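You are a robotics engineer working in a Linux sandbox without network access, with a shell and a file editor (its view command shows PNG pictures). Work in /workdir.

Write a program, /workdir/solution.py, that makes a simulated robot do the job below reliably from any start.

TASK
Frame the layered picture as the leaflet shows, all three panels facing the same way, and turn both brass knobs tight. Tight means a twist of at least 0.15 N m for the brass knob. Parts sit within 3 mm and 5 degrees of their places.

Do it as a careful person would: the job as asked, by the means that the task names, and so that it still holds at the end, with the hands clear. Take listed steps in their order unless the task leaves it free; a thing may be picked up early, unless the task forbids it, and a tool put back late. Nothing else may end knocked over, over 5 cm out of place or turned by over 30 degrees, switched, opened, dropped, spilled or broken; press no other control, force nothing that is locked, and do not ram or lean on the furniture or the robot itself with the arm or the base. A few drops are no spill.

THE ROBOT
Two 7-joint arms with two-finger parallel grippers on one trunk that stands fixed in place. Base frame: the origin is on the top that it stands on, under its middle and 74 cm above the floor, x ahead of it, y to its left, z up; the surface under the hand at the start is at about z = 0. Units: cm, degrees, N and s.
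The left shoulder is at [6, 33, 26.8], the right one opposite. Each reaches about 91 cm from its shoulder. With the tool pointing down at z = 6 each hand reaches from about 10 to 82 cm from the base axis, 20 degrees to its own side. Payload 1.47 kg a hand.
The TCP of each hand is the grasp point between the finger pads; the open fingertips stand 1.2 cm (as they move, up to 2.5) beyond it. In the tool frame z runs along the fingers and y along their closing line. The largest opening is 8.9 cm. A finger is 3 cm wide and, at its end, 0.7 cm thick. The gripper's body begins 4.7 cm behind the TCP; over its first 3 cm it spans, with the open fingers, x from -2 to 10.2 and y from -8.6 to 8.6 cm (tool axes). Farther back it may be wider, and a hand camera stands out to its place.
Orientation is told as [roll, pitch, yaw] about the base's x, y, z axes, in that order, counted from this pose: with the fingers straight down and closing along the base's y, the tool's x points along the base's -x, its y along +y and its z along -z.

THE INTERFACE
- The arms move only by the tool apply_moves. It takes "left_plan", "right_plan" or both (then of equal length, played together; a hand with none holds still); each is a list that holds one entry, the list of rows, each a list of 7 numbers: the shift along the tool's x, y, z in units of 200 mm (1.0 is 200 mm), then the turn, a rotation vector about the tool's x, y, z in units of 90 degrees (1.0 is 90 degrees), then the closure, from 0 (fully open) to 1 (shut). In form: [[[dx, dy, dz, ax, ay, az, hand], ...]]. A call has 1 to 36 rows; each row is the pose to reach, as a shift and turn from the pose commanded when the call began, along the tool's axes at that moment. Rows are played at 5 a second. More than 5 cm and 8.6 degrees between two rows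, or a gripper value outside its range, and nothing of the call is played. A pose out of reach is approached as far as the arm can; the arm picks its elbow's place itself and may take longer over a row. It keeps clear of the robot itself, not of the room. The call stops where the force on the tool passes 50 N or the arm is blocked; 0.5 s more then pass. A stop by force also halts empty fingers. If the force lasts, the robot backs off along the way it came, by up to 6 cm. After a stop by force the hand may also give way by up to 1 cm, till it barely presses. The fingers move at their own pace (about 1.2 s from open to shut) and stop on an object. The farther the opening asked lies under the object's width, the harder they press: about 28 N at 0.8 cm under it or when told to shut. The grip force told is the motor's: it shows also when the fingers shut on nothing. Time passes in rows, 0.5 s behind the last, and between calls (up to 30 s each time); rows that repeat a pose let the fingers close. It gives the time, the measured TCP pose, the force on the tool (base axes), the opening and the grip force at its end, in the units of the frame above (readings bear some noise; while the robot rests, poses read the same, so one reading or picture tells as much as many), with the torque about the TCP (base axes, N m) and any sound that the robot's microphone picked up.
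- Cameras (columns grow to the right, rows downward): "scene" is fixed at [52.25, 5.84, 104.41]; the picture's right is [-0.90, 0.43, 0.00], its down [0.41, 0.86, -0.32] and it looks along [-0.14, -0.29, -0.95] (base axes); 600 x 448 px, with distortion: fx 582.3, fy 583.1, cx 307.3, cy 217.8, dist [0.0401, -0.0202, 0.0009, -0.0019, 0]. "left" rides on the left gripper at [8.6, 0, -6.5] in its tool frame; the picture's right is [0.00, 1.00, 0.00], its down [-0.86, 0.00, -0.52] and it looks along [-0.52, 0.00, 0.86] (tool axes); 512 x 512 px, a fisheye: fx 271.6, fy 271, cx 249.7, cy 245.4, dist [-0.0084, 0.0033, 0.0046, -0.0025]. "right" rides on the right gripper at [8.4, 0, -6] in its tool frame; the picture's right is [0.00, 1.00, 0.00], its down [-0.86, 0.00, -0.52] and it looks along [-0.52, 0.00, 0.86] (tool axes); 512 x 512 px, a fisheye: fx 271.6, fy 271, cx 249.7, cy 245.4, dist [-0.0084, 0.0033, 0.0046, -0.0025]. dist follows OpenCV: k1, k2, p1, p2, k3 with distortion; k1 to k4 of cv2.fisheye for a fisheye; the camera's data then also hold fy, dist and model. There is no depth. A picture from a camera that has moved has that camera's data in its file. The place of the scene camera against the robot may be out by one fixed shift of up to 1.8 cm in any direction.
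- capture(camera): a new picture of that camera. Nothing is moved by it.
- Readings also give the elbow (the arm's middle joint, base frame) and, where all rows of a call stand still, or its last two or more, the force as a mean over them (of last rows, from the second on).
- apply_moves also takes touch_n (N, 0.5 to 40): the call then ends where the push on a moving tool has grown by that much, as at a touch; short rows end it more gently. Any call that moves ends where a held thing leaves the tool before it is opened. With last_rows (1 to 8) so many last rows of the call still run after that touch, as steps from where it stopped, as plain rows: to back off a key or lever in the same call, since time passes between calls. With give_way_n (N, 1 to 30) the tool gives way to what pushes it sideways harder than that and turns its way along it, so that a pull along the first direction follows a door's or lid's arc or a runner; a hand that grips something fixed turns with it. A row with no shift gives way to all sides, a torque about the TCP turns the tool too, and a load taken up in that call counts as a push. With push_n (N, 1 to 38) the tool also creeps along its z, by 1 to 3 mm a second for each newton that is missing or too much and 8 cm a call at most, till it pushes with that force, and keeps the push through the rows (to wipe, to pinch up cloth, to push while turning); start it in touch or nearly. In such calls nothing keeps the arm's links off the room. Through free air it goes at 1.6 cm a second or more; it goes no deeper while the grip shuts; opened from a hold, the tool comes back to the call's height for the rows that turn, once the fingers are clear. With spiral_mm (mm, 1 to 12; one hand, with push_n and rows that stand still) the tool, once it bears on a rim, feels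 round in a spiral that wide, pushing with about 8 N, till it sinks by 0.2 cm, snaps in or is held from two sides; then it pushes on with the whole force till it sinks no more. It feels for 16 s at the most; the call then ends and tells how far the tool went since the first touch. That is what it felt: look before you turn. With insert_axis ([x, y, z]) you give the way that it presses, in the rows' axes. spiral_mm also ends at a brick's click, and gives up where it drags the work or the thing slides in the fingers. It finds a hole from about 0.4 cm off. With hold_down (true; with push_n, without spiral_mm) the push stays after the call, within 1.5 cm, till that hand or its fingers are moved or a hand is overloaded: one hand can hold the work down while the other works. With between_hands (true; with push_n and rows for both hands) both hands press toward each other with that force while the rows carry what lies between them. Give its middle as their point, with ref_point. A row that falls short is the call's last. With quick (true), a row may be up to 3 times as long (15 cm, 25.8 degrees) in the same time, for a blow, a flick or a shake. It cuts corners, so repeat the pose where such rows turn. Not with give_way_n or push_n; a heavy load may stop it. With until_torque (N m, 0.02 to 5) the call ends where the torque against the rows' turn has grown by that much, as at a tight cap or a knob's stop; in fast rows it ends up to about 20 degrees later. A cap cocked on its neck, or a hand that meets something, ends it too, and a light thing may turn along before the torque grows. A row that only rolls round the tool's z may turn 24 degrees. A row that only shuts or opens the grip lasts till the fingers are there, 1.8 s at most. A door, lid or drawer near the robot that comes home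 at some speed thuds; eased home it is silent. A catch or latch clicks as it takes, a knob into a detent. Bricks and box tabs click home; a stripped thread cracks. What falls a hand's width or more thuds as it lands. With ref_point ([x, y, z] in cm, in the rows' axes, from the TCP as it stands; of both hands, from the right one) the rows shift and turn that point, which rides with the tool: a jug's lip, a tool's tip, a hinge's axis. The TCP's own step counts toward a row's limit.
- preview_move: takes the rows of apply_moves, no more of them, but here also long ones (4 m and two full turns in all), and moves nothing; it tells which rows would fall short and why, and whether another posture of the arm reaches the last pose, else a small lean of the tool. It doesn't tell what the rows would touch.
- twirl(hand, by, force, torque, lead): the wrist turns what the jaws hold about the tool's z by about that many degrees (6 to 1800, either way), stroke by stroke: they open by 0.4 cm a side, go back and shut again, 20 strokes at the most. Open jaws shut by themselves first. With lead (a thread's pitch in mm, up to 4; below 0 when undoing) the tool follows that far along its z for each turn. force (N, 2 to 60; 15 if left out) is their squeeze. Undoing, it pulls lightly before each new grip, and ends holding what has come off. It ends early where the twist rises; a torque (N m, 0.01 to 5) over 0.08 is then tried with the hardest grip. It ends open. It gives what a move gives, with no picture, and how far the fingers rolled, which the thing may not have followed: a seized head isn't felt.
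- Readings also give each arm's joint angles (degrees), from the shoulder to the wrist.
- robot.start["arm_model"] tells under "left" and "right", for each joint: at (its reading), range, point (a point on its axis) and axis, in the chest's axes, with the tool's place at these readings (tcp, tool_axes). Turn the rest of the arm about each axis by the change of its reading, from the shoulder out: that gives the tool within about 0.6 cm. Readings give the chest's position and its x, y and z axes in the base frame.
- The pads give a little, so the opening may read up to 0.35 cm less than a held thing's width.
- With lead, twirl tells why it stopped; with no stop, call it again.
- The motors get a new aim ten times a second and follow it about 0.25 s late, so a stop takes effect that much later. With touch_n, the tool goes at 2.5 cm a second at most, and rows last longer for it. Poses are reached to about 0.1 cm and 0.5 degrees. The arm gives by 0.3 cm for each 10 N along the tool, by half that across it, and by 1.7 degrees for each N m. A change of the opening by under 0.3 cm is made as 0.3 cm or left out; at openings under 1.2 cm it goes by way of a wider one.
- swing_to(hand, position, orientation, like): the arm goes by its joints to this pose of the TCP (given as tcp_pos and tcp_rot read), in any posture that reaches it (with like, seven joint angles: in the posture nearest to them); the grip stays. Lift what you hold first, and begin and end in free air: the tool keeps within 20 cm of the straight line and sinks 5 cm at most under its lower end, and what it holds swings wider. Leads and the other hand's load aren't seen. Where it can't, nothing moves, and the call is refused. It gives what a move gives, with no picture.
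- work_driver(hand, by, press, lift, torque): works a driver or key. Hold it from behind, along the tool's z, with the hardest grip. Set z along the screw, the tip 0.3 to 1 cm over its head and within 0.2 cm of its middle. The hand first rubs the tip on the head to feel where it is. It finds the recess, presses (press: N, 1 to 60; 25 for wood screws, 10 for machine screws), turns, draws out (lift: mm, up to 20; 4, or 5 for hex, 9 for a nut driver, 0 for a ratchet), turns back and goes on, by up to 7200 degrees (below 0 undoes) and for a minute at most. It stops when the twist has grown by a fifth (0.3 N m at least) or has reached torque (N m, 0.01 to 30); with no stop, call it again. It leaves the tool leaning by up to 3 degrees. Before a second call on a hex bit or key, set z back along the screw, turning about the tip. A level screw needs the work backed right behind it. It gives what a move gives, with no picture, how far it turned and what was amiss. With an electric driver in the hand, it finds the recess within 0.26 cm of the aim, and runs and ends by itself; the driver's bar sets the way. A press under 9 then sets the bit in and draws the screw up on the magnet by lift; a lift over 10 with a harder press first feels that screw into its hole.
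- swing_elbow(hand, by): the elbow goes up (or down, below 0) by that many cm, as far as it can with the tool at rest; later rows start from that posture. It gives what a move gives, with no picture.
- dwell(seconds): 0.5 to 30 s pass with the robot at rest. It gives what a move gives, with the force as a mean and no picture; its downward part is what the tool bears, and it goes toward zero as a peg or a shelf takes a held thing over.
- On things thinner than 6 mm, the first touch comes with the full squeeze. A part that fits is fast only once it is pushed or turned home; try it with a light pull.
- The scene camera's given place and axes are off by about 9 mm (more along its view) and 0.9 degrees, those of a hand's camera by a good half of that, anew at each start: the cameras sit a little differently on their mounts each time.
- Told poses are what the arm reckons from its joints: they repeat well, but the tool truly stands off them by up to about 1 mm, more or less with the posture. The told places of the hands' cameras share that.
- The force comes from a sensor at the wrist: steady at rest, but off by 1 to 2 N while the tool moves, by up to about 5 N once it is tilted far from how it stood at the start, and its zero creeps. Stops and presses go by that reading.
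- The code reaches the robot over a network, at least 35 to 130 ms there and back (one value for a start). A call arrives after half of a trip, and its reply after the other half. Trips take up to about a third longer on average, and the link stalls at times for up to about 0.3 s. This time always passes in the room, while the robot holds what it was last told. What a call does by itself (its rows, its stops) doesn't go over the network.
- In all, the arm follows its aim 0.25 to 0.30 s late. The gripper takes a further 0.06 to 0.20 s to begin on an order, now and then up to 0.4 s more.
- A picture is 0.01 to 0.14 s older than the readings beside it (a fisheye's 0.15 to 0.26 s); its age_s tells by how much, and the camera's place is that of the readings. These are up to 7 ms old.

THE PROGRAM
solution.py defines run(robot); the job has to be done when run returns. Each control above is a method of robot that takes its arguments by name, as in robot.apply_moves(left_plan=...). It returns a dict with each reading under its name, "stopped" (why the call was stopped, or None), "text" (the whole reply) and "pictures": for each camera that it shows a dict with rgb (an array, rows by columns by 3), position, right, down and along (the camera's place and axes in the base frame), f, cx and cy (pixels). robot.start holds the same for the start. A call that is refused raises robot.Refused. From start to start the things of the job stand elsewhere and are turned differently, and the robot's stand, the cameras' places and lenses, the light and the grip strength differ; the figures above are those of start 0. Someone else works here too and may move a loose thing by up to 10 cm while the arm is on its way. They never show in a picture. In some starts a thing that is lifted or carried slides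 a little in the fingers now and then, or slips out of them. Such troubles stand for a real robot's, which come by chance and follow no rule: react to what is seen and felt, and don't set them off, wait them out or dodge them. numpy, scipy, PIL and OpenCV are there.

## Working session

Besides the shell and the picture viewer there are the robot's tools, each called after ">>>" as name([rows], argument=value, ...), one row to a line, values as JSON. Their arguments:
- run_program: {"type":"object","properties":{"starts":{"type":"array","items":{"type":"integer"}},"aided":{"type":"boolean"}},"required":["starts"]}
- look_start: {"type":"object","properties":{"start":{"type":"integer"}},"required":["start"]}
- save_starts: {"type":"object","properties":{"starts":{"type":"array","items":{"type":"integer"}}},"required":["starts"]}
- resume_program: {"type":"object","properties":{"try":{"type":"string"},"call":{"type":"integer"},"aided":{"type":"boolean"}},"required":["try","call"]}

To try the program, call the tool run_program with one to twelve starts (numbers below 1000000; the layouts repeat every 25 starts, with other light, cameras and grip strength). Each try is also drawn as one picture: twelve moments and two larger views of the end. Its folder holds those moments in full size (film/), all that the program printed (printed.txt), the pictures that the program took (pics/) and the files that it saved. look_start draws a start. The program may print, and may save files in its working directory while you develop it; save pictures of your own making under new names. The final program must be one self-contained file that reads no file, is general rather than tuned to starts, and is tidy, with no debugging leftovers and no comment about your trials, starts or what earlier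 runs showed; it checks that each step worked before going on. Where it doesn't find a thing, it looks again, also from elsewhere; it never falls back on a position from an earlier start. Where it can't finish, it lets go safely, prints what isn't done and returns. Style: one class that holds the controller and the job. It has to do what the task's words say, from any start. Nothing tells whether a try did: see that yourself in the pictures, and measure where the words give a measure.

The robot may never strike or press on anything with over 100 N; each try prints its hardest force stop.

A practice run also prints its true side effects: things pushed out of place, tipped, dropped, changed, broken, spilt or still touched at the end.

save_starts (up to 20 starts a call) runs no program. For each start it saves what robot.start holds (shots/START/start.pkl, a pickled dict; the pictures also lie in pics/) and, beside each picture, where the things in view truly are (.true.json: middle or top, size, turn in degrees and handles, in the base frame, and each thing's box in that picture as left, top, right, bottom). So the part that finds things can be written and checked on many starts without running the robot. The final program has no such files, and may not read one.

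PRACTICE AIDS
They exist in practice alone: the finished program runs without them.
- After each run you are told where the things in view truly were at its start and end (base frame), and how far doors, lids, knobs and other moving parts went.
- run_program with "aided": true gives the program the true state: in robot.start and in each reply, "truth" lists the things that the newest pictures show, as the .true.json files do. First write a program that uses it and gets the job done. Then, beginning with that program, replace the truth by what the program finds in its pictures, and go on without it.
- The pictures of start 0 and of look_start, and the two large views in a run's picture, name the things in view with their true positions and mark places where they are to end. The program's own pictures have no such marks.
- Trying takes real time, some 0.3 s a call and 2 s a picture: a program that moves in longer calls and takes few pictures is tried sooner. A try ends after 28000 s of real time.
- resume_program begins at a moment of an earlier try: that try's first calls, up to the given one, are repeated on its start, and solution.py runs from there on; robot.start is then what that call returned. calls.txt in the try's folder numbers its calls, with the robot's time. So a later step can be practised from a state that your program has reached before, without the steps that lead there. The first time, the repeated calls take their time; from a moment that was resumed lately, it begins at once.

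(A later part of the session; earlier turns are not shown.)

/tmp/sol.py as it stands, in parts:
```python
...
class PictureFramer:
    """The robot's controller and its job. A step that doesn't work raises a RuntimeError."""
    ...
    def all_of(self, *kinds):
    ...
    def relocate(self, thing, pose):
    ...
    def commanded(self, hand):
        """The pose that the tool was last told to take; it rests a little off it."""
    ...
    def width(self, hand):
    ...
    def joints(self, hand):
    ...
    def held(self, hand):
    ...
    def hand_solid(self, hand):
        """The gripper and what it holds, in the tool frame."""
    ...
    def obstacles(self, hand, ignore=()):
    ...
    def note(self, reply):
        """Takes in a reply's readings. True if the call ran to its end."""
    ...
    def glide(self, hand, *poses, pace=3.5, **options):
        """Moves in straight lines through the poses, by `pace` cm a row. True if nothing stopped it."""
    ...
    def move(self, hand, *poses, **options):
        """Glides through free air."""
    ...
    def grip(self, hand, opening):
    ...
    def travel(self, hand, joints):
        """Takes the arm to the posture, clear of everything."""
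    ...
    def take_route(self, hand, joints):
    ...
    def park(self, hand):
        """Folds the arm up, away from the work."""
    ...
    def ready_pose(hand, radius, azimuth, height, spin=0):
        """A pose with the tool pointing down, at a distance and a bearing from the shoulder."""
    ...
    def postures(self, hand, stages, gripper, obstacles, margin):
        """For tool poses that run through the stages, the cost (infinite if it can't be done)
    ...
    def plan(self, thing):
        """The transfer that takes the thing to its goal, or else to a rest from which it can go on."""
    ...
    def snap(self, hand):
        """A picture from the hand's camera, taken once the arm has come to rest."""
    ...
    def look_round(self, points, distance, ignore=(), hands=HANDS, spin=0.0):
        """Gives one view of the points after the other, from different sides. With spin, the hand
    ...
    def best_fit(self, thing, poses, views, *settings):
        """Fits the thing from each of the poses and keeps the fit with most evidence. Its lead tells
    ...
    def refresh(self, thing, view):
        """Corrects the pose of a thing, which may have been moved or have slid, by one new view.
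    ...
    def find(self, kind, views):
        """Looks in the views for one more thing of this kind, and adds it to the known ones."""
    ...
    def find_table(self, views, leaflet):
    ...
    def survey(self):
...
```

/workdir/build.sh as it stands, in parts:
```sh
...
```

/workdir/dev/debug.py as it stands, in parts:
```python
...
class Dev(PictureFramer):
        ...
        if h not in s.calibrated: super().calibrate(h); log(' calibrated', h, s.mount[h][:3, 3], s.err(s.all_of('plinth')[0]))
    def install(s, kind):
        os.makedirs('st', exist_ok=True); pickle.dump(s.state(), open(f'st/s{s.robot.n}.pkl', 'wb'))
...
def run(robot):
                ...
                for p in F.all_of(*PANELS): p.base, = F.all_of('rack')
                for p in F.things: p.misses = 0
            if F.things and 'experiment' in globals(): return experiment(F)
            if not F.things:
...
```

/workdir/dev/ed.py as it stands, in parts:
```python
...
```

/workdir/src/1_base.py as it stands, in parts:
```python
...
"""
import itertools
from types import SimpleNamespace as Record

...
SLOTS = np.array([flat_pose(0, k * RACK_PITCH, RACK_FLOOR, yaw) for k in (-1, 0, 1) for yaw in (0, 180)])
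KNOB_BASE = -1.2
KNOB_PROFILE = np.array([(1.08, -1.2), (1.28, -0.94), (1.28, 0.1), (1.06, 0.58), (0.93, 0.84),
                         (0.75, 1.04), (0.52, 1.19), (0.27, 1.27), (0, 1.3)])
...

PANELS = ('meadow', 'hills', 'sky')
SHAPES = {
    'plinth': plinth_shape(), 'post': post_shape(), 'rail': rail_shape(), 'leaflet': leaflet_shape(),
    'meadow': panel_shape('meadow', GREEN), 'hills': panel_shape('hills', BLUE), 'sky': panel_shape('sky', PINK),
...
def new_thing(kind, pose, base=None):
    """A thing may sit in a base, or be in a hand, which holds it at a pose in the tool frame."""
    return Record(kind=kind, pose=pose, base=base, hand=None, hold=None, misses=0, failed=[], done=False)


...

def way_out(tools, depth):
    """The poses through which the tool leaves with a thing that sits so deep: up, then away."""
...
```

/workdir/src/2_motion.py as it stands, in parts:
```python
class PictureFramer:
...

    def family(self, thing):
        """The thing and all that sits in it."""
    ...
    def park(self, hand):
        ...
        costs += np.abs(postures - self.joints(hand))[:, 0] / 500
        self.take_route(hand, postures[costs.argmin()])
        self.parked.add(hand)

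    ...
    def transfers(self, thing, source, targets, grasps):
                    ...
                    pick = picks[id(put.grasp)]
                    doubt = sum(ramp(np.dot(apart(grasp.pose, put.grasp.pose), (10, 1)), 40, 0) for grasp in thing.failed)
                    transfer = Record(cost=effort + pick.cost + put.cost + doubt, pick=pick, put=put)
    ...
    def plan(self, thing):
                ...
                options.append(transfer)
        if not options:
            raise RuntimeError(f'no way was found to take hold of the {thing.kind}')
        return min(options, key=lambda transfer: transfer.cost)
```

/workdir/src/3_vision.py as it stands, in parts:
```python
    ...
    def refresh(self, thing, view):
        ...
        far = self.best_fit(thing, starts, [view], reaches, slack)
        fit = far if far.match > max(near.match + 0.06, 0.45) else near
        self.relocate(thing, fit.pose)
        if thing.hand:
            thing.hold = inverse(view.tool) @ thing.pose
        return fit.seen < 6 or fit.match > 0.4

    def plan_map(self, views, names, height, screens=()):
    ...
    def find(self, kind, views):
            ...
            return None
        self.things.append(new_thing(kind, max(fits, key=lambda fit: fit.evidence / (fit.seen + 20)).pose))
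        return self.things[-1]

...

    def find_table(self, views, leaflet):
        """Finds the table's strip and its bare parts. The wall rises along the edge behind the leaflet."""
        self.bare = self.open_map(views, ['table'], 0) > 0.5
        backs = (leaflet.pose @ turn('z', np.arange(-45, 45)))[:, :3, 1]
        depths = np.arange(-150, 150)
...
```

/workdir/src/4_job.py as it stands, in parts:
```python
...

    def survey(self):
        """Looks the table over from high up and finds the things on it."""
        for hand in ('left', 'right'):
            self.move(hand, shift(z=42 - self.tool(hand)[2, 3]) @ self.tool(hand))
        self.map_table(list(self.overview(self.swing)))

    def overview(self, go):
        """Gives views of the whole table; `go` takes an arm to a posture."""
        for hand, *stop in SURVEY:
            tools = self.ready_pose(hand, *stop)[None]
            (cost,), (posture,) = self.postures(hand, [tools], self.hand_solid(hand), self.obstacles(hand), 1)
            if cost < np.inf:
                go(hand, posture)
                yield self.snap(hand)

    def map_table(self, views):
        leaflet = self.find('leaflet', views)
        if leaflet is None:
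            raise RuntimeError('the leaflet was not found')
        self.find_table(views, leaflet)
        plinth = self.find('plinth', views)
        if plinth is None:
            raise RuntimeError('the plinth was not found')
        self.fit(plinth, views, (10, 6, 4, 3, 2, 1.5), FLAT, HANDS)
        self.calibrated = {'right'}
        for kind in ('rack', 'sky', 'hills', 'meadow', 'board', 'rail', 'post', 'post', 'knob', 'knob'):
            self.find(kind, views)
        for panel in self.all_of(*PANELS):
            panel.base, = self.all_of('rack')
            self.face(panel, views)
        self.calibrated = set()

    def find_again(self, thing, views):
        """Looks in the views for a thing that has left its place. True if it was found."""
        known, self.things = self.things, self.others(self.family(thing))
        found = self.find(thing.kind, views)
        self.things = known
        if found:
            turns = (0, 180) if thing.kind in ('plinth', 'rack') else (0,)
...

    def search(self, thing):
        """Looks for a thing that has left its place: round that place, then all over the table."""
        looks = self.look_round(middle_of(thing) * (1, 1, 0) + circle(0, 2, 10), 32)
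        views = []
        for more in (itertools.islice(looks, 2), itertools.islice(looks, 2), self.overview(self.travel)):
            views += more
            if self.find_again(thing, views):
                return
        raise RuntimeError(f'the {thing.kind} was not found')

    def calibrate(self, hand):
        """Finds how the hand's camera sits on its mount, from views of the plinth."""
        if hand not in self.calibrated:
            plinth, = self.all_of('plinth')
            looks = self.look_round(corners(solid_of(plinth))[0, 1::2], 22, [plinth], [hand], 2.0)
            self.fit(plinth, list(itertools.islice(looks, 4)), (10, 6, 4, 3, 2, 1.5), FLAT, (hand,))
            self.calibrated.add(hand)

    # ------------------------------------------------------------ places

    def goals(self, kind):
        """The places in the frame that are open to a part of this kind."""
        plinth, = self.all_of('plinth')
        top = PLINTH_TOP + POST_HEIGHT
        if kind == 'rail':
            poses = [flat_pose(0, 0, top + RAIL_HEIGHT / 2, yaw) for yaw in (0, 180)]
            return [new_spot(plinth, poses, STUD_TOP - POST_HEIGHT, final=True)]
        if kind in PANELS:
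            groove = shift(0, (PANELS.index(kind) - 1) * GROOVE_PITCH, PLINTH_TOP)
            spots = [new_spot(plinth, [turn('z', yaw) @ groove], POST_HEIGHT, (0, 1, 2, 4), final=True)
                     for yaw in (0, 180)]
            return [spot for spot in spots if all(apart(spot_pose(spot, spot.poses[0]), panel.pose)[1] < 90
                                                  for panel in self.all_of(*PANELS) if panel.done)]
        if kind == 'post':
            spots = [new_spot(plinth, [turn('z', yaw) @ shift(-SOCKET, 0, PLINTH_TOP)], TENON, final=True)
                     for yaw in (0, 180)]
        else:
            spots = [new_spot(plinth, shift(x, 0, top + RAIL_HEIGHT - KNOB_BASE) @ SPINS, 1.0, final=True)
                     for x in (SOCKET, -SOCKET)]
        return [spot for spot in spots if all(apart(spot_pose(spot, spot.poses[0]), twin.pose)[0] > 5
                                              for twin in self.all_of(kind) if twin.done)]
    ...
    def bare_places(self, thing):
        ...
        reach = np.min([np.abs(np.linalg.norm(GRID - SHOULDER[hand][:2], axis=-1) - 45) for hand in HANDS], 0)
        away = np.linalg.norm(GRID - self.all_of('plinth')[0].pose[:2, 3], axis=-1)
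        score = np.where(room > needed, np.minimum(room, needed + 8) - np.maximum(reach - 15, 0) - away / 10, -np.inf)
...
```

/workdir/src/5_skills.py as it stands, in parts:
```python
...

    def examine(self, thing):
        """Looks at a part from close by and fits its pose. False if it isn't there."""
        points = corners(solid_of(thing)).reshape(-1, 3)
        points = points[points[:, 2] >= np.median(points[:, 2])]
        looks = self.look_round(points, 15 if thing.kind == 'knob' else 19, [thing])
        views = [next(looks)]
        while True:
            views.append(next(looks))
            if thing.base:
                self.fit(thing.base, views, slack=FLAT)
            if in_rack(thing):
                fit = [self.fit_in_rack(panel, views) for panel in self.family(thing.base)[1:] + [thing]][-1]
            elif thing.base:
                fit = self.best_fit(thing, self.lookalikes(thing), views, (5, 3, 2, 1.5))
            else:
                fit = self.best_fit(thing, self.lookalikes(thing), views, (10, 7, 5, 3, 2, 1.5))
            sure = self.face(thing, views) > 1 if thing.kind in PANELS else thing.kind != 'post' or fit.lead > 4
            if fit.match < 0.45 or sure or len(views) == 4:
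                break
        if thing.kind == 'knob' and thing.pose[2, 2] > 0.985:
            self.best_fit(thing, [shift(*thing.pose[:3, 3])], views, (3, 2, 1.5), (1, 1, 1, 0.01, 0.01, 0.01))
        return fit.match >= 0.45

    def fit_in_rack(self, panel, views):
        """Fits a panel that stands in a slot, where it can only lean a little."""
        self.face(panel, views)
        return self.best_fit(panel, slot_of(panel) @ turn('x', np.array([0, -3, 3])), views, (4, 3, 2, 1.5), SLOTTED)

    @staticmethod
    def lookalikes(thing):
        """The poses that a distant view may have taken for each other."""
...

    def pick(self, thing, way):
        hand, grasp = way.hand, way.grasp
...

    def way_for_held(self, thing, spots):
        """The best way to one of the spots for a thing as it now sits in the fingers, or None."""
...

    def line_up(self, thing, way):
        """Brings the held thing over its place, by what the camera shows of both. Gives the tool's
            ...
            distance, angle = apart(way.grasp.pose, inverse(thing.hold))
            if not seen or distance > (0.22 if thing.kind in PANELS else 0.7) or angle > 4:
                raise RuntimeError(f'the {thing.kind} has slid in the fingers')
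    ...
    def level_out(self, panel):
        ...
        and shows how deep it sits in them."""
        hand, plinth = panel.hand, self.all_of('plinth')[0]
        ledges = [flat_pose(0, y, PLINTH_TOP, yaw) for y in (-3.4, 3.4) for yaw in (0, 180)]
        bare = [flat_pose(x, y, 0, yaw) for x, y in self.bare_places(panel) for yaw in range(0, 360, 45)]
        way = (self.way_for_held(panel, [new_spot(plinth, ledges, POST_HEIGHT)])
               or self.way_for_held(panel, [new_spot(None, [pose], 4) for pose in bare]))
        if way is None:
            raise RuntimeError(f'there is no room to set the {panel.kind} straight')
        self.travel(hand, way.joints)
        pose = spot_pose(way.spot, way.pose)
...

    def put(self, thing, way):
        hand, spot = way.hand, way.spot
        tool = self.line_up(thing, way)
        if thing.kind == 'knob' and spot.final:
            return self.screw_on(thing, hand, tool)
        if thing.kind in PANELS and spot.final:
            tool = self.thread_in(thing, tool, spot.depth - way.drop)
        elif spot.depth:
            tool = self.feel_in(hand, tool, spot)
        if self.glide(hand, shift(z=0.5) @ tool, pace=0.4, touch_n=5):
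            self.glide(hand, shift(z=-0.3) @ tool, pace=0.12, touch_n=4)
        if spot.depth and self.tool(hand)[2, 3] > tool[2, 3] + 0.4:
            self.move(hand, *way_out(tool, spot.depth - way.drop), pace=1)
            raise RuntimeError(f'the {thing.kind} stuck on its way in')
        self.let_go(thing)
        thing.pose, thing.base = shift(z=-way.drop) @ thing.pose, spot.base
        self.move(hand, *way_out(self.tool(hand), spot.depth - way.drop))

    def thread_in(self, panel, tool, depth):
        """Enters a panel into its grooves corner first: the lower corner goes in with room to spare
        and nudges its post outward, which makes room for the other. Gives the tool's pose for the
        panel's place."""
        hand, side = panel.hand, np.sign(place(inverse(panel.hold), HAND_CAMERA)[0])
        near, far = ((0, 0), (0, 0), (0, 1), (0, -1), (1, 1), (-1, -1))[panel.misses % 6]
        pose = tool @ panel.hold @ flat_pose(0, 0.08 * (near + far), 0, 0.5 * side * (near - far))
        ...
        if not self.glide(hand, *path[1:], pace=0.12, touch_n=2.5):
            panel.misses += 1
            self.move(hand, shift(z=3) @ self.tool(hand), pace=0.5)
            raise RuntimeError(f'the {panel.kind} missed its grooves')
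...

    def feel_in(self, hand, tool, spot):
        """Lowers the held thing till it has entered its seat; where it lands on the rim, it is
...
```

View /workdir/v/a.png

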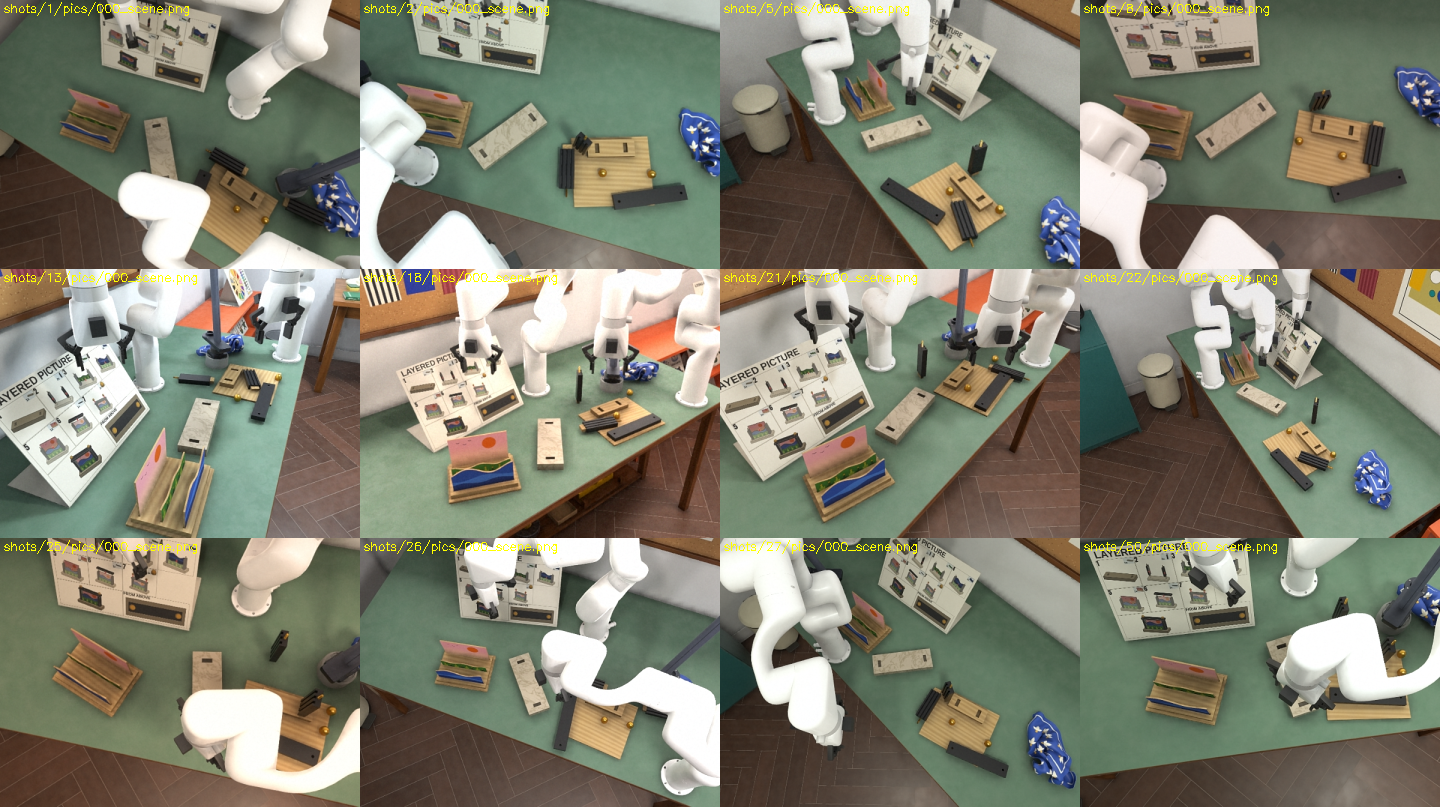

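```bash
cd /workdir && python3 - <<'E'
exec(open('/workdir/dev/ed.py').read())
# ---- survey / search
block(J,"    def survey(self)","    def find_again",'''    def survey(self):
        """Looks the table over from high up and finds the things on it."""
        for hand in ('left', 'right'):
            self.move(hand, shift(z=42 - self.tool(hand)[2, 3]) @ self.tool(hand))
        views = []
        for spin in (0, 30, -30):
            views += self.overview(self.swing, spin)
            if self.map_table(views):
                return
        raise RuntimeError('the plinth and the leaflet were not both found')

    def overview(self, go, spin):
        """Gives views of the whole table, with the hands turned by `spin`; `go` takes an arm to a posture."""
        for hand, *stop in SURVEY:
            tools = self.ready_pose(hand, *stop)[None] @ turn('z', spin)
            (cost,), (posture,) = self.postures(hand, [tools], self.hand_solid(hand), self.obstacles(hand), 1)
            if cost < np.inf:
                go(hand, posture)
                yield self.snap(hand)

    def map_table(self, views):
        """Finds the table and the things in the views. False if the leaflet or the plinth is missing."""
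        self.things = []
        if not self.find('leaflet', views):
            return False
        self.find_table(views)
        if not self.find('plinth', views):
            return False
        self.fit(self.plinth, views, (10, 6, 4, 3, 2, 1.5), FLAT, HANDS)
        self.calibrated = {'right'}
        for kind in ('rack', 'sky', 'hills', 'meadow', 'board', 'rail', 'post', 'post', 'knob', 'knob'):
            self.find(kind, views)
        for panel in self.all_of(*PANELS):
            self.face(panel, views)
        self.calibrated = set()
        return True

''')
block(J,"    def search(self","    # ------------------------------------------------------------ places",'''    def search(self, thing):
        """Looks for a thing that isn't where it was thought to be: round that place, then all over
        the table, then round each of the other things."""
        def round_about(other, count):
            return itertools.islice(self.look_round(middle_of(other) * (1, 1, 0) + circle(0, 2, 10), 32), count)

        nearby, views = round_about(thing, 4), []
        for more in (itertools.islice(nearby, 2), nearby, self.overview(self.travel, 20),
                     *(round_about(other, 3) for other in self.all_of('board', 'plinth', 'rack'))):
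            views += more
            if self.find_again(thing, views):
                return
        raise RuntimeError(f'the {thing.kind} was not found')

    def locate(self, thing):
        """Makes sure where the thing is."""
        for _ in range(3):
            if self.examine(thing):
                return
            self.search(thing.base if thing.base and not self.examine(thing.base) else thing)
        raise RuntimeError(f'the {thing.kind} could not be made out')

    def next_of(self, kind):
        """A thing of this kind that isn't in the frame yet; one that lies comes before one that stands."""
        if all(thing.done for thing in self.all_of(kind)):
            landmark = self.next_of('rack') if kind in PANELS else (self.all_of('board') or [self.plinth])[0]
            missing = new_thing(kind, landmark.pose)
            self.search(missing)
            self.things.append(missing)
        return min((thing for thing in self.all_of(kind) if not thing.done), key=lambda thing: thing.pose[2, 2])

    def calibrate(self, hand):
        """Finds how the hand's camera sits on its mount, from views of the plinth."""
        if hand in self.calibrated:
            return
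        self.calibrated.add(hand)
        for _ in range(3):
            mount = self.mount[hand]
            looks = self.look_round(corners(solid_of(self.plinth))[0, 1::2], 22, [self.plinth], [hand], 2.0)
            if self.fit(self.plinth, list(itertools.islice(looks, 4)), (10, 6, 4, 3, 2, 1.5), FLAT, (hand,)).match > 0.5:
                return
            self.mount[hand] = mount
            self.search(self.plinth)
        self.calibrated.remove(hand)
        raise RuntimeError(f'the {hand} camera could not be calibrated')

''')
sub(J,"""        plinth, = self.all_of('plinth')
        top = PLINTH_TOP + POST_HEIGHT
""","""        plinth, top = self.plinth, PLINTH_TOP + POST_HEIGHT
""","self.all_of('plinth')[0].pose[:2, 3]","self.plinth.pose[:2, 3]")
sub(M,"""    def family(self""","""    @property
    def plinth(self):
        return self.all_of('plinth')[0]

    def family(self""","sum(ramp(np.dot(apart(grasp.pose, put.grasp.pose), (10, 1)), 40, 0) for grasp in thing.failed)",
"sum(2 * ramp(np.dot(apart(grasp.pose, put.grasp.pose), (10, 1)), 30, 0)\n                                for grasp in thing.failed)")
sub(V,"def find_table(self, views, leaflet):","def find_table(self, views):","backs = (leaflet.pose @","backs = (self.all_of('leaflet')[0].pose @",
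"""        self.things.append(new_thing(kind, max(fits, key=lambda fit: fit.evidence / (fit.seen + 20)).pose))
""","""        best = max(fits, key=lambda fit: fit.evidence / (fit.seen + 20))
        self.things.append(new_thing(kind, best.pose, self.all_of('rack')[0] if kind in PANELS else None))
""","""        fit = far if far.match > max(near.match + 0.06, 0.45) else near
        self.relocate(thing, fit.pose)
        if thing.hand:
            thing.hold = inverse(view.tool) @ thing.pose
        return fit.seen < 6 or fit.match > 0.4
""","""        if near.seen < (25 if thing.kind in ('plinth', 'rack') else 6):
            self.relocate(thing, before)
            return True
        fit = far if far.match > max(near.match + 0.06, 0.45) and far.evidence > near.evidence + 1 else near
        self.relocate(thing, fit.pose)
        if thing.hand:
            thing.hold = inverse(view.tool) @ thing.pose
        return fit.match > (0.28 if thing.kind == 'knob' else 0.4)
""")
sub(B,"misses=0, failed=[], done=False)","misses=0, failed=[],\n                  tight=False, done=False)",
"PANELS = ('meadow', 'hills', 'sky')\n","PANELS = ('meadow', 'hills', 'sky')\nSTEPS = ('post', 'post', *PANELS, 'rail', 'knob', 'knob')\n",
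"KNOB_BASE = -1.2\n","PLAY = np.array([0.08, 0.15, 0, 1.0, 0.2, 0.5])\nTHREAD_MM = 1.0\nTIGHT_NM = 0.25\nKNOB_BASE = -1.2\n")

# ---- skills
block(K,"    def examine(self","    def fit_in_rack",'''    def examine(self, thing):
        """Looks at a thing from close by and fits its pose. False if it isn't there."""
        points, before = corners(solid_of(thing)).reshape(-1, 3), [other.pose for other in self.things]
        points = points[points[:, 2] >= np.median(points[:, 2])]
        looks = self.look_round(points, 15 if thing.kind == 'knob' else 19, [thing])
        views = [next(looks)]
        while True:
            views.append(next(looks))
            if thing.base:
                self.fit(thing.base, views, slack=FLAT)
            if in_rack(thing):
                fit = [self.fit_in_rack(panel, views) for panel in self.family(thing.base)[1:] + [thing]][-1]
            elif thing.base:
                fit = self.best_fit(thing, self.lookalikes(thing), views, (5, 3, 2, 1.5))
            else:
                slack = FLAT if thing.kind in ('plinth', 'rack') else LOOSE
                fit = self.best_fit(thing, self.lookalikes(thing), views, (10, 7, 5, 3, 2, 1.5), slack)
            sure = (self.face(thing, views) > 1 if thing.kind in PANELS else
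                    thing.pose[2, 2] > 0.985 if thing.kind == 'knob' else thing.kind != 'post' or fit.lead > 4)
            if fit.match < 0.35 or sure and fit.match > 0.5 or len(views) == 4:
                break
        if fit.match < 0.42:
            for other, pose in zip(self.things, before):
                other.pose = pose
            return False
        if thing.kind == 'knob' and sure:
            self.best_fit(thing, [shift(*thing.pose[:3, 3])], views, (3, 2, 1.5), (1, 1, 1, 0.01, 0.01, 0.01))
        return True

''')
block(K,"    def pick(self","    def way_for_held",'''    def reach_for(self, thing, way):
        """Brings the open fingers round the thing. Gives the pose that it will have once they shut."""
        hand, grasp = way.hand, way.grasp
        self.calibrate(hand)
        self.grip(hand, grasp.opening)
        self.travel(hand, way.joints)
        if not self.refresh(thing.base or thing, self.snap(hand)):
            raise RuntimeError(f'the {thing.kind} is no longer where it was')
        pose = spot_pose(way.spot, way.pose)
        entry = pose @ grasp.pose
        if in_rack(thing):
            # The hand leans to pass a taller neighbour, and rights itself before it grips.
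            entry = shift(*(0.7 * (thing.pose @ grasp.pose - entry) @ (0, 0, PAD_MIDDLE, 1))[:3]) @ entry
            pose = slot_of(thing) @ turn('x', np.clip(step_between(slot_of(thing), pose)[3], -2, 2))
        near, far = way_out(entry, way.spot.depth)
        self.move(hand, far)
        self.glide(hand, near, entry, pose @ grasp.pose, pace=0.5, touch_n=5)
        if apart(self.tool(hand), pose @ grasp.pose)[0] > 0.3:
            thing.failed.append(grasp)
            self.glide(hand, far)
            raise RuntimeError(f'the fingers met something on their way to the {thing.kind}')
        return pose

    def pick(self, thing, way):
        hand, grasp = way.hand, way.grasp
        pose = self.reach_for(thing, way)
        near, far = way_out(self.commanded(hand), way.spot.depth)
        self.grip(hand, 0)
        if abs(self.width(hand) - grasp.width + 0.03) > 0.35:
            thing.failed.append(grasp)
            self.grip(hand, min(max(self.width(hand) + 1, grasp.opening), FULL_OPENING))
            self.glide(hand, near, far)
            raise RuntimeError(f'the {thing.kind} was not grasped')
        thing.hand, thing.grasp, thing.base, thing.misses = hand, grasp, None, 0
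        thing.hold = inverse(self.tool(hand)) @ pose
        self.move(hand, near, pace=0.4, touch_n=15)
        self.move(hand, far, pace=2)

''')
sub(K,"distance > (0.22 if thing.kind in PANELS else 0.7) or angle > 4:","distance > (0.22 if thing.kind in (*PANELS, 'knob') and way.spot.final else 0.7) or angle > 4:",
"hand, plinth = panel.hand, self.all_of('plinth')[0]","hand, plinth = panel.hand, self.plinth")
block(K,"    def put(self","    def thread_in",'''    def put(self, thing, way):
        hand, spot = way.hand, way.spot
        tool = self.line_up(thing, way)
        if thing.kind in PANELS and spot.final:
            tool = self.thread_in(thing, tool, spot.depth - way.drop)
        elif spot.depth:
            tool = self.feel_in(thing, tool, spot)
        if thing.kind == 'knob' and spot.final:
            thing.hand, thing.base = None, spot.base
            self.glide(hand, shift(z=-0.1) @ self.commanded(hand))
            return self.tighten(thing, way)
        push = 10 if thing.kind == 'post' and spot.depth else 5
        if self.glide(hand, shift(z=0.5) @ tool, pace=0.3, touch_n=push):
            self.glide(hand, shift(z=-0.5) @ tool, pace=0.12, touch_n=push - 1)
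        if spot.depth and self.tool(hand)[2, 3] > tool[2, 3] + 0.4:
            self.move(hand, *way_out(tool, spot.depth - way.drop), pace=1)
            raise RuntimeError(f'the {thing.kind} stuck on its way in')
        self.let_go(thing)
        thing.base = spot.base
        if spot.depth:
            thing.pose = shift(z=-way.drop) @ spot_pose(spot, way.pose)
        self.move(hand, *way_out(self.commanded(hand), spot.depth - way.drop))

''')
block(K,"    def feel_in(self",None,'''    def feel_in(self, thing, tool, spot):
        """Lowers the held thing till it has entered its seat; where it lands on the rim, it is
        tried again a little aside. Gives the tool's pose for the place that was found."""
        hand = thing.hand
        push, stride, entered = {'post': (9, 0.15, 0.5), 'knob': (3, 0.3, 0.14)}.get(thing.kind, (4, 0.15, 0.5))
        for hop in sorted(itertools.product(range(-2, 3), repeat=2), key=np.linalg.norm)[:13]:
            rim = shift(*(spot.base.pose[:2, :2] @ hop * stride), spot.depth) @ tool
            self.glide(hand, shift(z=0.3) @ rim, pace=0.3)
            self.glide(hand, shift(z=-0.8) @ rim, pace=0.12, touch_n=push)
            if self.tool(hand)[2, 3] < rim[2, 3] - entered:
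                return shift(z=-spot.depth) @ rim
            self.glide(hand, shift(z=0.5) @ rim)
        self.move(hand, shift(z=4) @ rim)
        raise RuntimeError(f'the {thing.kind} does not go into its place')

    def tighten(self, knob, way):
        """Turns the knob, which sits on its stud between the fingers, till it is tight."""
        hand, start, roll = way.hand, self.commanded(way.hand), self.joints(way.hand)[6]
        home = self.seat(knob) @ way.grasp.pose
        for spin in (0, 0, 0, 50, -50, 100, -100):
            self.note(self.robot.twirl(hand=hand, by=1800, force=20, torque=TIGHT_NM, lead=THREAD_MM))
            knob.tight = 'rose to the torque' in (self.reading['stopped'] or '')
            self.aim[hand], self.closure[hand] = self.tool(hand), None
            self.grip(hand, way.grasp.opening)
            if knob.tight:
                knob.pose = shift(*knob.pose[:2, 3], self.seat(knob)[2, 3])
                break
            centre = np.r_[knob.pose[:2, 3], max(self.tool(hand)[2, 3], home[2, 3])]
            back = self.tool(hand) @ turn('z', (SENSE[hand][6] * (roll - self.joints(hand)[6]) + spin) / 2)
            self.glide(hand, back, make_pose(centre, start[:3, :3]) @ turn('z', spin))
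        self.move(hand, shift(z=6) @ self.commanded(hand))

    # ------------------------------------------------------------ the job

    def seat(self, thing):
        """The nearest of the poses in which a part is to end."""
        poses = [spot_pose(goal, pose) for goal in self.goals(thing.kind)
                 for pose, drop in zip(goal.poses, goal.drops) if not drop]
        seat = min(poses, key=lambda pose: np.dot(apart(pose, thing.pose), (10, 1)))
        return pose_along(seat[:3, 3], Z, thing.pose[:3, 0]) if thing.kind == 'knob' else seat

    def advance(self, thing):
        """Looks how things stand with a part and takes the step that comes next."""
        if thing.hand:
            return self.put(thing, self.second_way(thing))
        self.locate(thing)
        seat = self.seat(thing)
        distance, angle = apart(seat, thing.pose)
        if distance < 0.28 and angle < 4 and (thing.tight or thing.kind != 'knob'):
            thing.pose = seat @ twist(np.clip(step_between(seat, thing.pose), -PLAY, PLAY))
            thing.done, thing.base = True, self.plinth
        elif thing.kind == 'knob' and distance < 1.2:
            ways = [way for hand in HANDS for way in self.ways(thing, self.source(thing), hand, GRASPS['knob'][:1], -0.2)]
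            way = cheapest(ways, 'the knob cannot be reached')
            self.reach_for(thing, way)
            self.tighten(thing, way)
        else:
            transfer = self.plan(thing)
            self.pick(thing, transfer.pick)
            self.put(thing, transfer.put)

    def second_way(self, thing):
        """Where to take a part that is still held after a step went wrong: to its goal once more,
        or to a rest, to be grasped anew."""
        thing.misses += 1
        if thing.kind in PANELS:
            self.level_out(thing)
        hopeful = thing.grasp.exact and thing.misses <= {'knob': 0, 'post': 2, 'rail': 2}.get(thing.kind, 5)
        return cheapest(hopeful and self.ways_for_held(thing, self.goals(thing.kind))
                        or self.ways_for_held(thing, self.rests(thing)), f'there is no place for the {thing.kind}')

    def install(self, kind):
        """Brings one part of this kind to its place; after a step that went wrong it looks again."""
        thing = self.next_of(kind)
        for _ in range(14):
            try:
                self.advance(thing)
            except (RuntimeError, self.robot.Refused) as trouble:
                print(f'Trying again: {trouble}.')
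            if thing.done:
                return
        raise RuntimeError(f'the {kind} could not be brought to its place')

    def stand_back(self):
        """Sets down what is still held and takes the hands away from the work."""
        for hand in HANDS:
            for thing in self.held(hand):
                with contextlib.suppress(RuntimeError, self.robot.Refused):
                    self.travel(hand, cheapest(self.ways_for_held(thing, self.rests(thing)), 'no room').joints)
                with contextlib.suppress(RuntimeError, self.robot.Refused):
                    self.glide(hand, shift(z=-self.tool(hand)[2, 3]) @ self.tool(hand), pace=0.4, touch_n=4)
                thing.hand = None
                self.grip(hand, thing.grasp.opening)
                self.glide(hand, shift(z=10) @ self.tool(hand))
        for hand in HANDS if self.all_of('plinth') else ():
            with contextlib.suppress(RuntimeError, self.robot.Refused):
                self.park(hand)

    def run(self):
        try:
            if not self.things:
                self.survey()
            for kind in STEPS[sum(t.done for t in self.things):]:
                self.install(kind)
            print('The picture is framed and both knobs are tight.')
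        except (RuntimeError, self.robot.Refused) as trouble:
            left = STEPS[sum(thing.done for thing in self.things):]
            print(f'Stopping: {trouble}. Not in place yet: {", ".join(left)}.')
        self.stand_back()


def run(robot):
    PictureFramer(robot).run()
''')
block(K,"    def way_for_held","    def line_up",'''    def ways_for_held(self, thing, spots):
        """The ways to the spots for a thing as it now sits in the fingers."""
        grasp = Record(**{**vars(thing.grasp), 'pose': inverse(thing.hold)})
        return [way for spot in spots for way in self.ways(thing, spot, thing.hand, [grasp], -0.05)]

''')
sub(K,"""        way = (self.way_for_held(panel, [new_spot(plinth, ledges, POST_HEIGHT)])
               or self.way_for_held(panel, [new_spot(None, [pose], 4) for pose in bare]))
        if way is None:
            raise RuntimeError(f'there is no room to set the {panel.kind} straight')
""","""        way = cheapest(self.ways_for_held(panel, [new_spot(plinth, ledges, POST_HEIGHT)])
                       or self.ways_for_held(panel, [new_spot(None, [pose], 4) for pose in bare]),
                       f'there is no room to set the {panel.kind} straight')
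""","""            panel.misses += 1
""","")
sub(M,"""        if not options:
            raise RuntimeError(f'no way was found to take hold of the {thing.kind}')
        return min(options, key=lambda transfer: transfer.cost)
""","""        return cheapest(options, f'no way was found to take hold of the {thing.kind}')
""","""        self.take_route(hand, postures[costs.argmin()])
""","""        if costs.min() == np.inf:
            raise RuntimeError(f'there is no room to fold the {hand} arm up')
        self.take_route(hand, postures[costs.argmin()])
""")
sub(B,"import itertools\n","import contextlib\nimport itertools\n","def way_out(",'''def cheapest(options, complaint):
    if not options:
        raise RuntimeError(complaint)
    return min(options, key=lambda option: option.cost)


def way_out(''')
sub(D,"for p in F.things: p.misses = 0","for p in F.things: p.misses = 0\n            for p in F.things: vars(p).setdefault('failed', []); vars(p).setdefault('tight', False)")
E
./build.sh dev
```

```text
(no output)
```

```bash
cd /workdir && python3 - <<'E'
exec(open('/workdir/dev/ed.py').read())
sub(K,"""        thing.hand, thing.grasp, thing.base, thing.misses = hand, grasp, None, 0
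        thing.hold = inverse(self.tool(hand)) @ pose
        self.move(hand, near, pace=0.4, touch_n=15)
        self.move(hand, far, pace=2)
""","""        thing.hand, thing.grasp, thing.misses = hand, grasp, 0
        thing.hold = inverse(self.tool(hand)) @ pose
        if not self.glide(hand, near, pace=0.4, touch_n=15):
            thing.failed.append(grasp)
            self.glide(hand, pose @ grasp.pose, pace=0.2, touch_n=18)
            self.let_go(thing)
            self.glide(hand, near, far)
            raise RuntimeError(f'the {thing.kind} does not come free')
        thing.base = None
        self.move(hand, far, pace=2)
""")
sub(M,"""                    thing.hand = None
                    raise""","""                    thing.hand, thing.pose = None, shift(z=-lowest(solid_of(thing))) @ thing.pose
                    raise""")
sub(D,"""    def install(s, kind):""","""    def level_out(s, t): log(f' #{s.robot.n} level_out'); return super().level_out(t)
    def install(s, kind):""")
E
./build.sh dev; cp -r src /tmp/src_020
```

```text
(no output)
```

>>> run_program(starts=[206,224,220,212], aided=true)

```text
start 206: the program ran to its end; ended at 129 s after 97 calls; force stops 0; side effects: none; picture: runs/020_start206/film.png
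truly, at the start (base frame, cm): picture plinth middle [38.6, -16.2, 1.4], turned 50.0 degrees; frame post middle [16.5, 5.4, 9.1], turned 16.0 degrees; frame post middle [7.8, -15.0, 1.0], turned -107.0 degrees; frame rail middle [29.3, 6.1, 1.6], turned -38.0 degrees; meadow panel middle [58.6, -40.0, 3.7], turned 136.0 degrees; hills panel middle [62.2, -36.3, 5.4], turned 136.0 degrees; sky panel middle [55.0, -43.8, 7.2], turned 136.0 degrees; brass knob middle [33.6, -6.7, 1.2], turned 16.0 degrees; leaflet middle [35.1, -53.0, 13.3], turned 133.0 degrees; moulding board middle [21.7, 2.8, 1.3], turned 137.0 degrees; panel rack middle [58.6, -40.0, 1.2], turned 136.0 degrees
truly, at the end (base frame, cm): picture plinth middle [38.6, -16.2, 1.4], turned 50.0 degrees; frame post middle [16.5, 5.4, 9.1], turned 16.0 degrees; frame post middle [7.8, -15.0, 1.0], turned -107.0 degrees; frame rail middle [29.3, 6.1, 1.6], turned -38.0 degrees; meadow panel middle [58.6, -40.0, 3.7], turned 136.0 degrees; hills panel middle [62.2, -36.3, 5.4], turned 136.0 degrees; sky panel middle [55.0, -43.8, 7.2], turned 136.0 degrees; brass knob middle [9.6, 8.1, 2.0], turned -30.0 degrees; brass knob middle [33.6, -6.7, 1.2], turned 16.0 degrees; moulding board middle [21.7, 2.8, 1.3], turned 137.0 degrees; scarf middle [-12.6, 11.6, 2.5], its own corners [[-12.7, 14.0, 0.6], [-18.5, 22.4, 3.6], [-13.1, 19.9, 5.3], [-11.6, -4.0, 0.1]], 25% lying open
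Trying again: no free way was found for the right arm.
Trying again: no free way was found for the right arm.
Trying again: no free way was found for the right arm.
Trying again: no free way was found for the right arm.
Trying again: no free way was found for the right arm.
Trying again: no free way was found for the right arm.
Trying again: no free way was found for the right arm.
Trying again: no free way was found for the right arm.
Trying again: no free way was found for the right arm.
Trying again: no free way was found for the right arm.
Trying again: no free way was found for the right arm.
Trying again: no free way was found for the right arm.
Trying again: no free way was found for the right arm.
Trying again: no free way was found for the right arm.
Stopping: the post could not be brought to its place. Not in place yet: post, post, meadow, hills, sky, rail, knob, knob.
done 0 calls 81 pics 19 real 255 cpu 56

start 224: the program ran to its end; ended at 1112 s after 551 calls; force stops 0; side effects: none; picture: runs/020_start224/film.png
truly, at the start (base frame, cm): picture plinth middle [35.5, -42.6, 1.4], turned 97.0 degrees; frame post middle [68.0, -70.3, 1.8], turned 157.0 degrees; frame post middle [65.7, -53.9, 8.3], turned 161.0 degrees; frame rail middle [48.1, -68.1, 1.6], turned -64.0 degrees; meadow panel middle [15.8, -20.5, 3.7], turned -54.0 degrees; hills panel middle [11.6, -23.6, 5.4], turned -54.0 degrees; sky panel middle [19.9, -17.5, 7.2], turned -54.0 degrees; brass knob middle [76.0, -67.8, 1.2], turned -70.0 degrees; brass knob middle [57.8, -62.4, 2.0], turned -60.0 degrees; leaflet middle [43.0, -8.6, 13.3], turned -57.0 degrees; panel rack middle [15.8, -20.5, 1.2], turned -54.0 degrees
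truly, at the end (base frame, cm): picture plinth middle [35.5, -42.6, 1.4], turned 97.0 degrees; frame post middle [34.4, -33.2, 9.6], turned 96.0 degrees; frame post middle [36.7, -52.0, 9.6], turned -84.0 degrees; frame rail middle [35.6, -42.6, 16.1], turned -83.0 degrees; meadow panel middle [34.2, -42.7, 5.5], turned -83.0 degrees; hills panel middle [35.6, -42.5, 7.2], turned -83.0 degrees; sky panel middle [36.9, -42.4, 9.0], turned -83.0 degrees; brass knob middle [34.3, -33.0, 18.1], turned -31.0 degrees; brass knob middle [36.7, -52.2, 18.1], turned -109.0 degrees; leaflet middle [43.0, -8.6, 13.3], turned -57.0 degrees
Trying again: the post does not go into its place.
Trying again: the fingers met something on their way to the meadow.
The picture is framed and both knobs are tight.
done 8 calls 540 pics 101 real 2004 cpu 97

start 220: the program ran to its end; ended at 513 s after 369 calls; force stops 0; side effects: none; picture: runs/020_start220/film.png
truly, at the start (base frame, cm): picture plinth middle [38.8, -27.1, 1.4], turned 110.0 degrees; frame post middle [16.5, -2.4, 3.6], turned -40.0 degrees; frame post middle [9.1, -7.2, 8.3], turned -53.0 degrees; frame rail middle [29.8, 6.7, 1.6], turned 133.0 degrees; meadow panel middle [62.9, -40.8, 3.7], turned 138.0 degrees; hills panel middle [66.4, -36.9, 5.4], turned 138.0 degrees; sky panel middle [59.4, -44.7, 7.2], turned 138.0 degrees; brass knob middle [5.4, 5.0, 1.2], turned 2.0 degrees; brass knob middle [26.6, -4.2, 2.0], turned 175.0 degrees; leaflet middle [30.4, -57.5, 13.3], turned 124.0 degrees; moulding board middle [24.3, 1.6, 1.3], turned 133.0 degrees; panel rack middle [62.9, -40.8, 1.2], turned 138.0 degrees
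truly, at the end (base frame, cm): picture plinth middle [38.8, -27.1, 1.4], turned 110.0 degrees; frame post middle [42.0, -36.0, 9.6], turned -70.0 degrees; frame post middle [35.6, -18.1, 9.6], turned 110.0 degrees; frame rail middle [38.9, -27.1, 16.1], turned -70.0 degrees; meadow panel middle [37.5, -27.6, 5.5], turned -70.0 degrees; hills panel middle [38.8, -27.0, 7.2], turned -70.0 degrees; sky panel middle [40.1, -26.6, 9.0], turned -70.0 degrees; brass knob middle [5.4, 5.0, 1.2], turned 2.0 degrees; brass knob middle [26.6, -4.2, 2.0], turned 175.0 degrees; leaflet middle [30.4, -57.5, 13.3], turned 124.0 degrees
Trying again: the post has slid in the fingers.
Trying again: the hills has slid in the fingers.
Trying again: no free way was found for the right arm.
Trying again: the right hand did not get through: out of reach.
Trying again: the right hand did not get through: out of reach.
Trying again: the right hand did not get through: out of reach.
Trying again: the right hand did not get through: out of reach.
Trying again: the right hand did not get through: out of reach.
Trying again: the right hand did not get through: out of reach.
Trying again: the right hand did not get through: out of reach.
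Trying again: the right hand did not get through: out of reach.
Trying again: the right hand did not get through: out of reach.
Trying again: the right hand did not get through: out of reach.
Trying again: the right hand did not get through: out of reach.
Trying again: the right hand did not get through: out of reach.
Trying again: the right hand did not get through: out of reach.
Stopping: the knob could not be brought to its place. Not in place yet: knob, knob.
done 6 calls 310 pics 60 real 919 cpu 55

start 212: the program ran to its end; ended at 890 s after 401 calls; force stops 0; side effects: none; picture: runs/020_start212/film.png
truly, at the start (base frame, cm): picture plinth middle [38.6, -42.5, 1.4], turned 129.0 degrees; frame post middle [73.0, -64.7, 1.8], turned -135.0 degrees; frame post middle [63.0, -51.8, 8.3], turned 61.0 degrees; frame rail middle [50.8, -74.9, 1.5], turned 114.0 degrees; meadow panel middle [15.7, -22.4, 3.7], turned -46.0 degrees; hills panel middle [12.0, -26.0, 5.4], turned -46.0 degrees; sky panel middle [19.5, -18.8, 7.2], turned -46.0 degrees; brass knob middle [68.0, -69.2, 2.0], turned -11.0 degrees; brass knob middle [56.7, -67.0, 2.0], turned 52.0 degrees; leaflet middle [46.4, -8.9, 13.3], turned -48.0 degrees; panel rack middle [15.7, -22.4, 1.2], turned -46.0 degrees
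truly, at the end (base frame, cm): picture plinth middle [38.6, -42.5, 1.4], turned 129.0 degrees; frame post middle [32.6, -35.1, 9.6], turned 129.0 degrees; frame post middle [44.6, -49.8, 9.6], turned -51.0 degrees; frame rail middle [38.6, -42.6, 16.1], turned 130.0 degrees; meadow panel middle [37.5, -43.3, 5.5], turned -50.0 degrees; hills panel middle [38.6, -42.5, 7.2], turned -50.0 degrees; sky panel middle [39.7, -41.6, 9.0], turned -50.0 degrees; brass knob middle [32.4, -35.0, 18.1], turned -133.0 degrees; brass knob middle [44.8, -50.0, 18.1], turned -27.0 degrees
The picture is framed and both knobs are tight.
done 8 calls 398 pics 79 real 1778 cpu 78
```

```bash
cd /workdir; ./lg.sh 020_start206 all | grep -v held | sed -n '10,75p' | cut -c1-200
```

```text
 #21 t28 swing r p[38.65 -48.2 39.98] F[-.1 0 0] w8.87 
 #24 t31 swing r p[44.06 -15.24 39.98] F[.1 .2 -.1] w8.87 
 #27 t34 swing r p[37.99 -33.06 39.93] F[0 -.4 -.1] w8.87 
#29 INSTALL post t35
 #30 t56 swing l p[30.27 46.96 39.99] F[.5 .2 .1] w8.87 
 #31 t58 swing r p[33.09 -26.08 17.75] F[0 -.6 .3] w8.87 
 #34 t62 swing r p[33.94 -13.33 13.77] F[0 .4 -.1] w8.87 
 #37 t65 swing r p[52.6 -6.3 10.64] F[-.1 -.6 -.2] w8.87 
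 #40 t71 swing r p[32.9 -24.27 12.41] F[0 -.3 0] w8.87 
 calibrated right [8.46 .01 -7.39] err[.09 -.04 0] tilt .0/0
 #43 t74 swing r p[12.58 -11.89 10.78] F[0 -.5 -.2] w8.87 
 #46 t79 swing r p[12.43 -11.8 10.77] F[.1 -.6 -.3] w8.87 
 #48 examine post m0.72 lead16.8 [7.81 -14.9 1.07] err[.01 .1 .07] tilt 90.3/90
 #48 pick post right cost3.7 lean45 [142. 17. 29. 162. 135. -53. 6.] grasp [-1.81 0 8.01] [.71 0 -.71]
 #49 t82 apply r p[12.43 -11.81 10.77] F[.5 -.6 -.3] w6.0 
!! Trying again: no free way was found for the right arm.
 #50 t86 swing r p[21.65 -14.6 8.54] F[0 -.7 0] w6.0 
 #53 t90 swing r p[17.61 -10.41 13.7] F[-.2 .2 -.2] w6.0 
 #55 examine post m0.79 lead16.7 [7.76 -14.89 .97] err[-.04 .11 -.03] tilt 90.1/90
 #55 pick post right cost4.0 lean45 [136. 18. 35. 162. 134. -54. 6.] grasp [-1.81 0 8.01] [.71 0 -.71]
!! Trying again: no free way was found for the right arm.
 #56 t95 swing r p[15.54 -17.24 8.98] F[.3 -.4 -.2] w6.0 
 #59 t98 swing r p[-3.67 -20.02 44.33] F[.3 -.3 0] w6.0 
 #60 t100 apply r p[-3.69 -20.04 19.33] F[.2 -.3 0] w6.0 
 #62 examine post m0.72 lead25.6 [7.75 -15.01 1.] err[-.05 -.01 0] tilt 89.9/90
 #62 pick post right cost3.8 lean45 [140 17. 31. 162. 135. -53. 5.] grasp [-1.81 0 8.01] [.71 0 -.71]
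 #63 t105 apply r p[-3.6 -20.07 39.35] F[0 -.2 0] w6.0 
 #64 t108 swing r p[-30.15 -14.98 25.4] F[.3 -2.1 0] w6.0 
 #64 swing_to REFUSED it found no way there; nothing moved [134. 3. 34. 161. 144. -59. -12.] [3. -18. 13.]
 #65 t109 swing r p[-17.08 -8.69 12.45] F[0 -.5 .1] w6.0 
 #66 t111 swing r p[-6.44 -11.96 9.58] F[-.5 .1 0] w6.0 
 #66 swing_to REFUSED it found no way there; nothing moved [134. 3. 34. 161. 144. -59. -12.] [3. -18. 13.]
 #67 t112 swing r p[-1.26 -14.77 10.47] F[-.7 .5 -.1] w6.0 
 #67 swing_to REFUSED it found no way there; nothing moved [134. 3. 34. 161. 144. -59. -12.] [3. -18. 13.]
 #68 t113 swing r p[1.11 -16.28 11.43] F[-.5 .8 -.2] w6.0 
 #68 swing_to REFUSED it found no way there; nothing moved [134. 3. 34. 161. 144. -59. -12.] [3. -18. 13.]
 #69 t114 apply r p[1.11 -16.2 16.44] F[-.4 .7 0] w6.0 
 #69 swing_to REFUSED it found no way there; nothing moved [140 17. 31. 162. 135. -53. 5.] [3. -18. 8.]
 #70 t115 swing r p[1.71 -16.62 12.12] F[-.1 .6 0] w6.0 
 #70 swing_to REFUSED it found no way there; nothing moved [140 17. 31. 162. 135. -53. 5.] [3. -18. 8.]
 #71 t116 swing r p[2.22 -17.27 9.91] F[-.4 .9 .1] w6.0 
 #71 swing_to REFUSED it found no way there; nothing moved [140 17. 31. 162. 135. -53. 5.] [3. -18. 8.]
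 #72 t118 swing r p[17.16 -18.84 9.49] F[-.7 .5 -.2] w6.0 
 #72 swing_to REFUSED it found no way there; nothing moved [140 17. 31. 162. 135. -53. 5.] [3. -18. 8.]
 #73 t119 swing r p[10.1 -17.02 8.5] F[-.4 .9 .1] w6.0 
 #73 swing_to REFUSED it found no way there; nothing moved [140 17. 31. 162. 135. -53. 5.] [3. -18. 8.]
 #74 t121 apply r p[10.16 -17.04 23.55] F[-.8 .7 -.2] w6.0 
 #74 swing_to REFUSED it found no way there; nothing moved [140 17. 31. 162. 135. -53. 5.] [3. -18. 8.]
 #75 t122 swing r p[5.68 -15.34 15.8] F[-.5 .4 .1] w6.0 
 #75 swing_to REFUSED it found no way there; nothing moved [140 17. 31. 162. 135. -53. 5.] [3. -18. 8.]
 #76 t123 swing r p[3.89 -16.28 11.76] F[-.7 .8 .1] w6.0 
 #76 swing_to REFUSED it found no way there; nothing moved [140 17. 31. 162. 135. -53. 5.] [3. -18. 8.]
 #77 t124 swing r p[3.3 -17.07 9.8] F[-.8 .8 .2] w6.0 
 #77 swing_to REFUSED it found no way there; nothing moved [140 17. 31. 162. 135. -53. 5.] [3. -18. 8.]
 #78 t125 swing r p[3.17 -17.5 8.79] F[-.7 .8 .1] w6.0 
 #78 swing_to REFUSED it found no way there; nothing moved [140 17. 31. 162. 135. -53. 5.] [3. -18. 8.]
 #79 t126 apply r p[3.21 -17.45 13.79] F[-.7 .6 .1] w6.0 
 #80 t128 swing r p[-2.81 -14.78 13.22] F[-.4 .4 0] w6.0 
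 #80 swing_to REFUSED it found no way there; nothing moved [140 17. 31. 162. 135. -53. 5.] [3. -18. 8.]
 #81 t129 swing r p[.39 -16.79 10.09] F[-.3 .4 .1] w6.0 
 #81 swing_to REFUSED it found no way there; nothing moved [140 17. 31. 162. 135. -53. 5.] [3. -18. 8.]
!! Trying again: no free way was found for the right arm.
!! Trying again: no free way was found for the right arm.
!! Trying again: no free way was found for the right arm.
!! Trying again: no free way was found for the right arm.
!! Trying again: no free way was found for the right arm.
```

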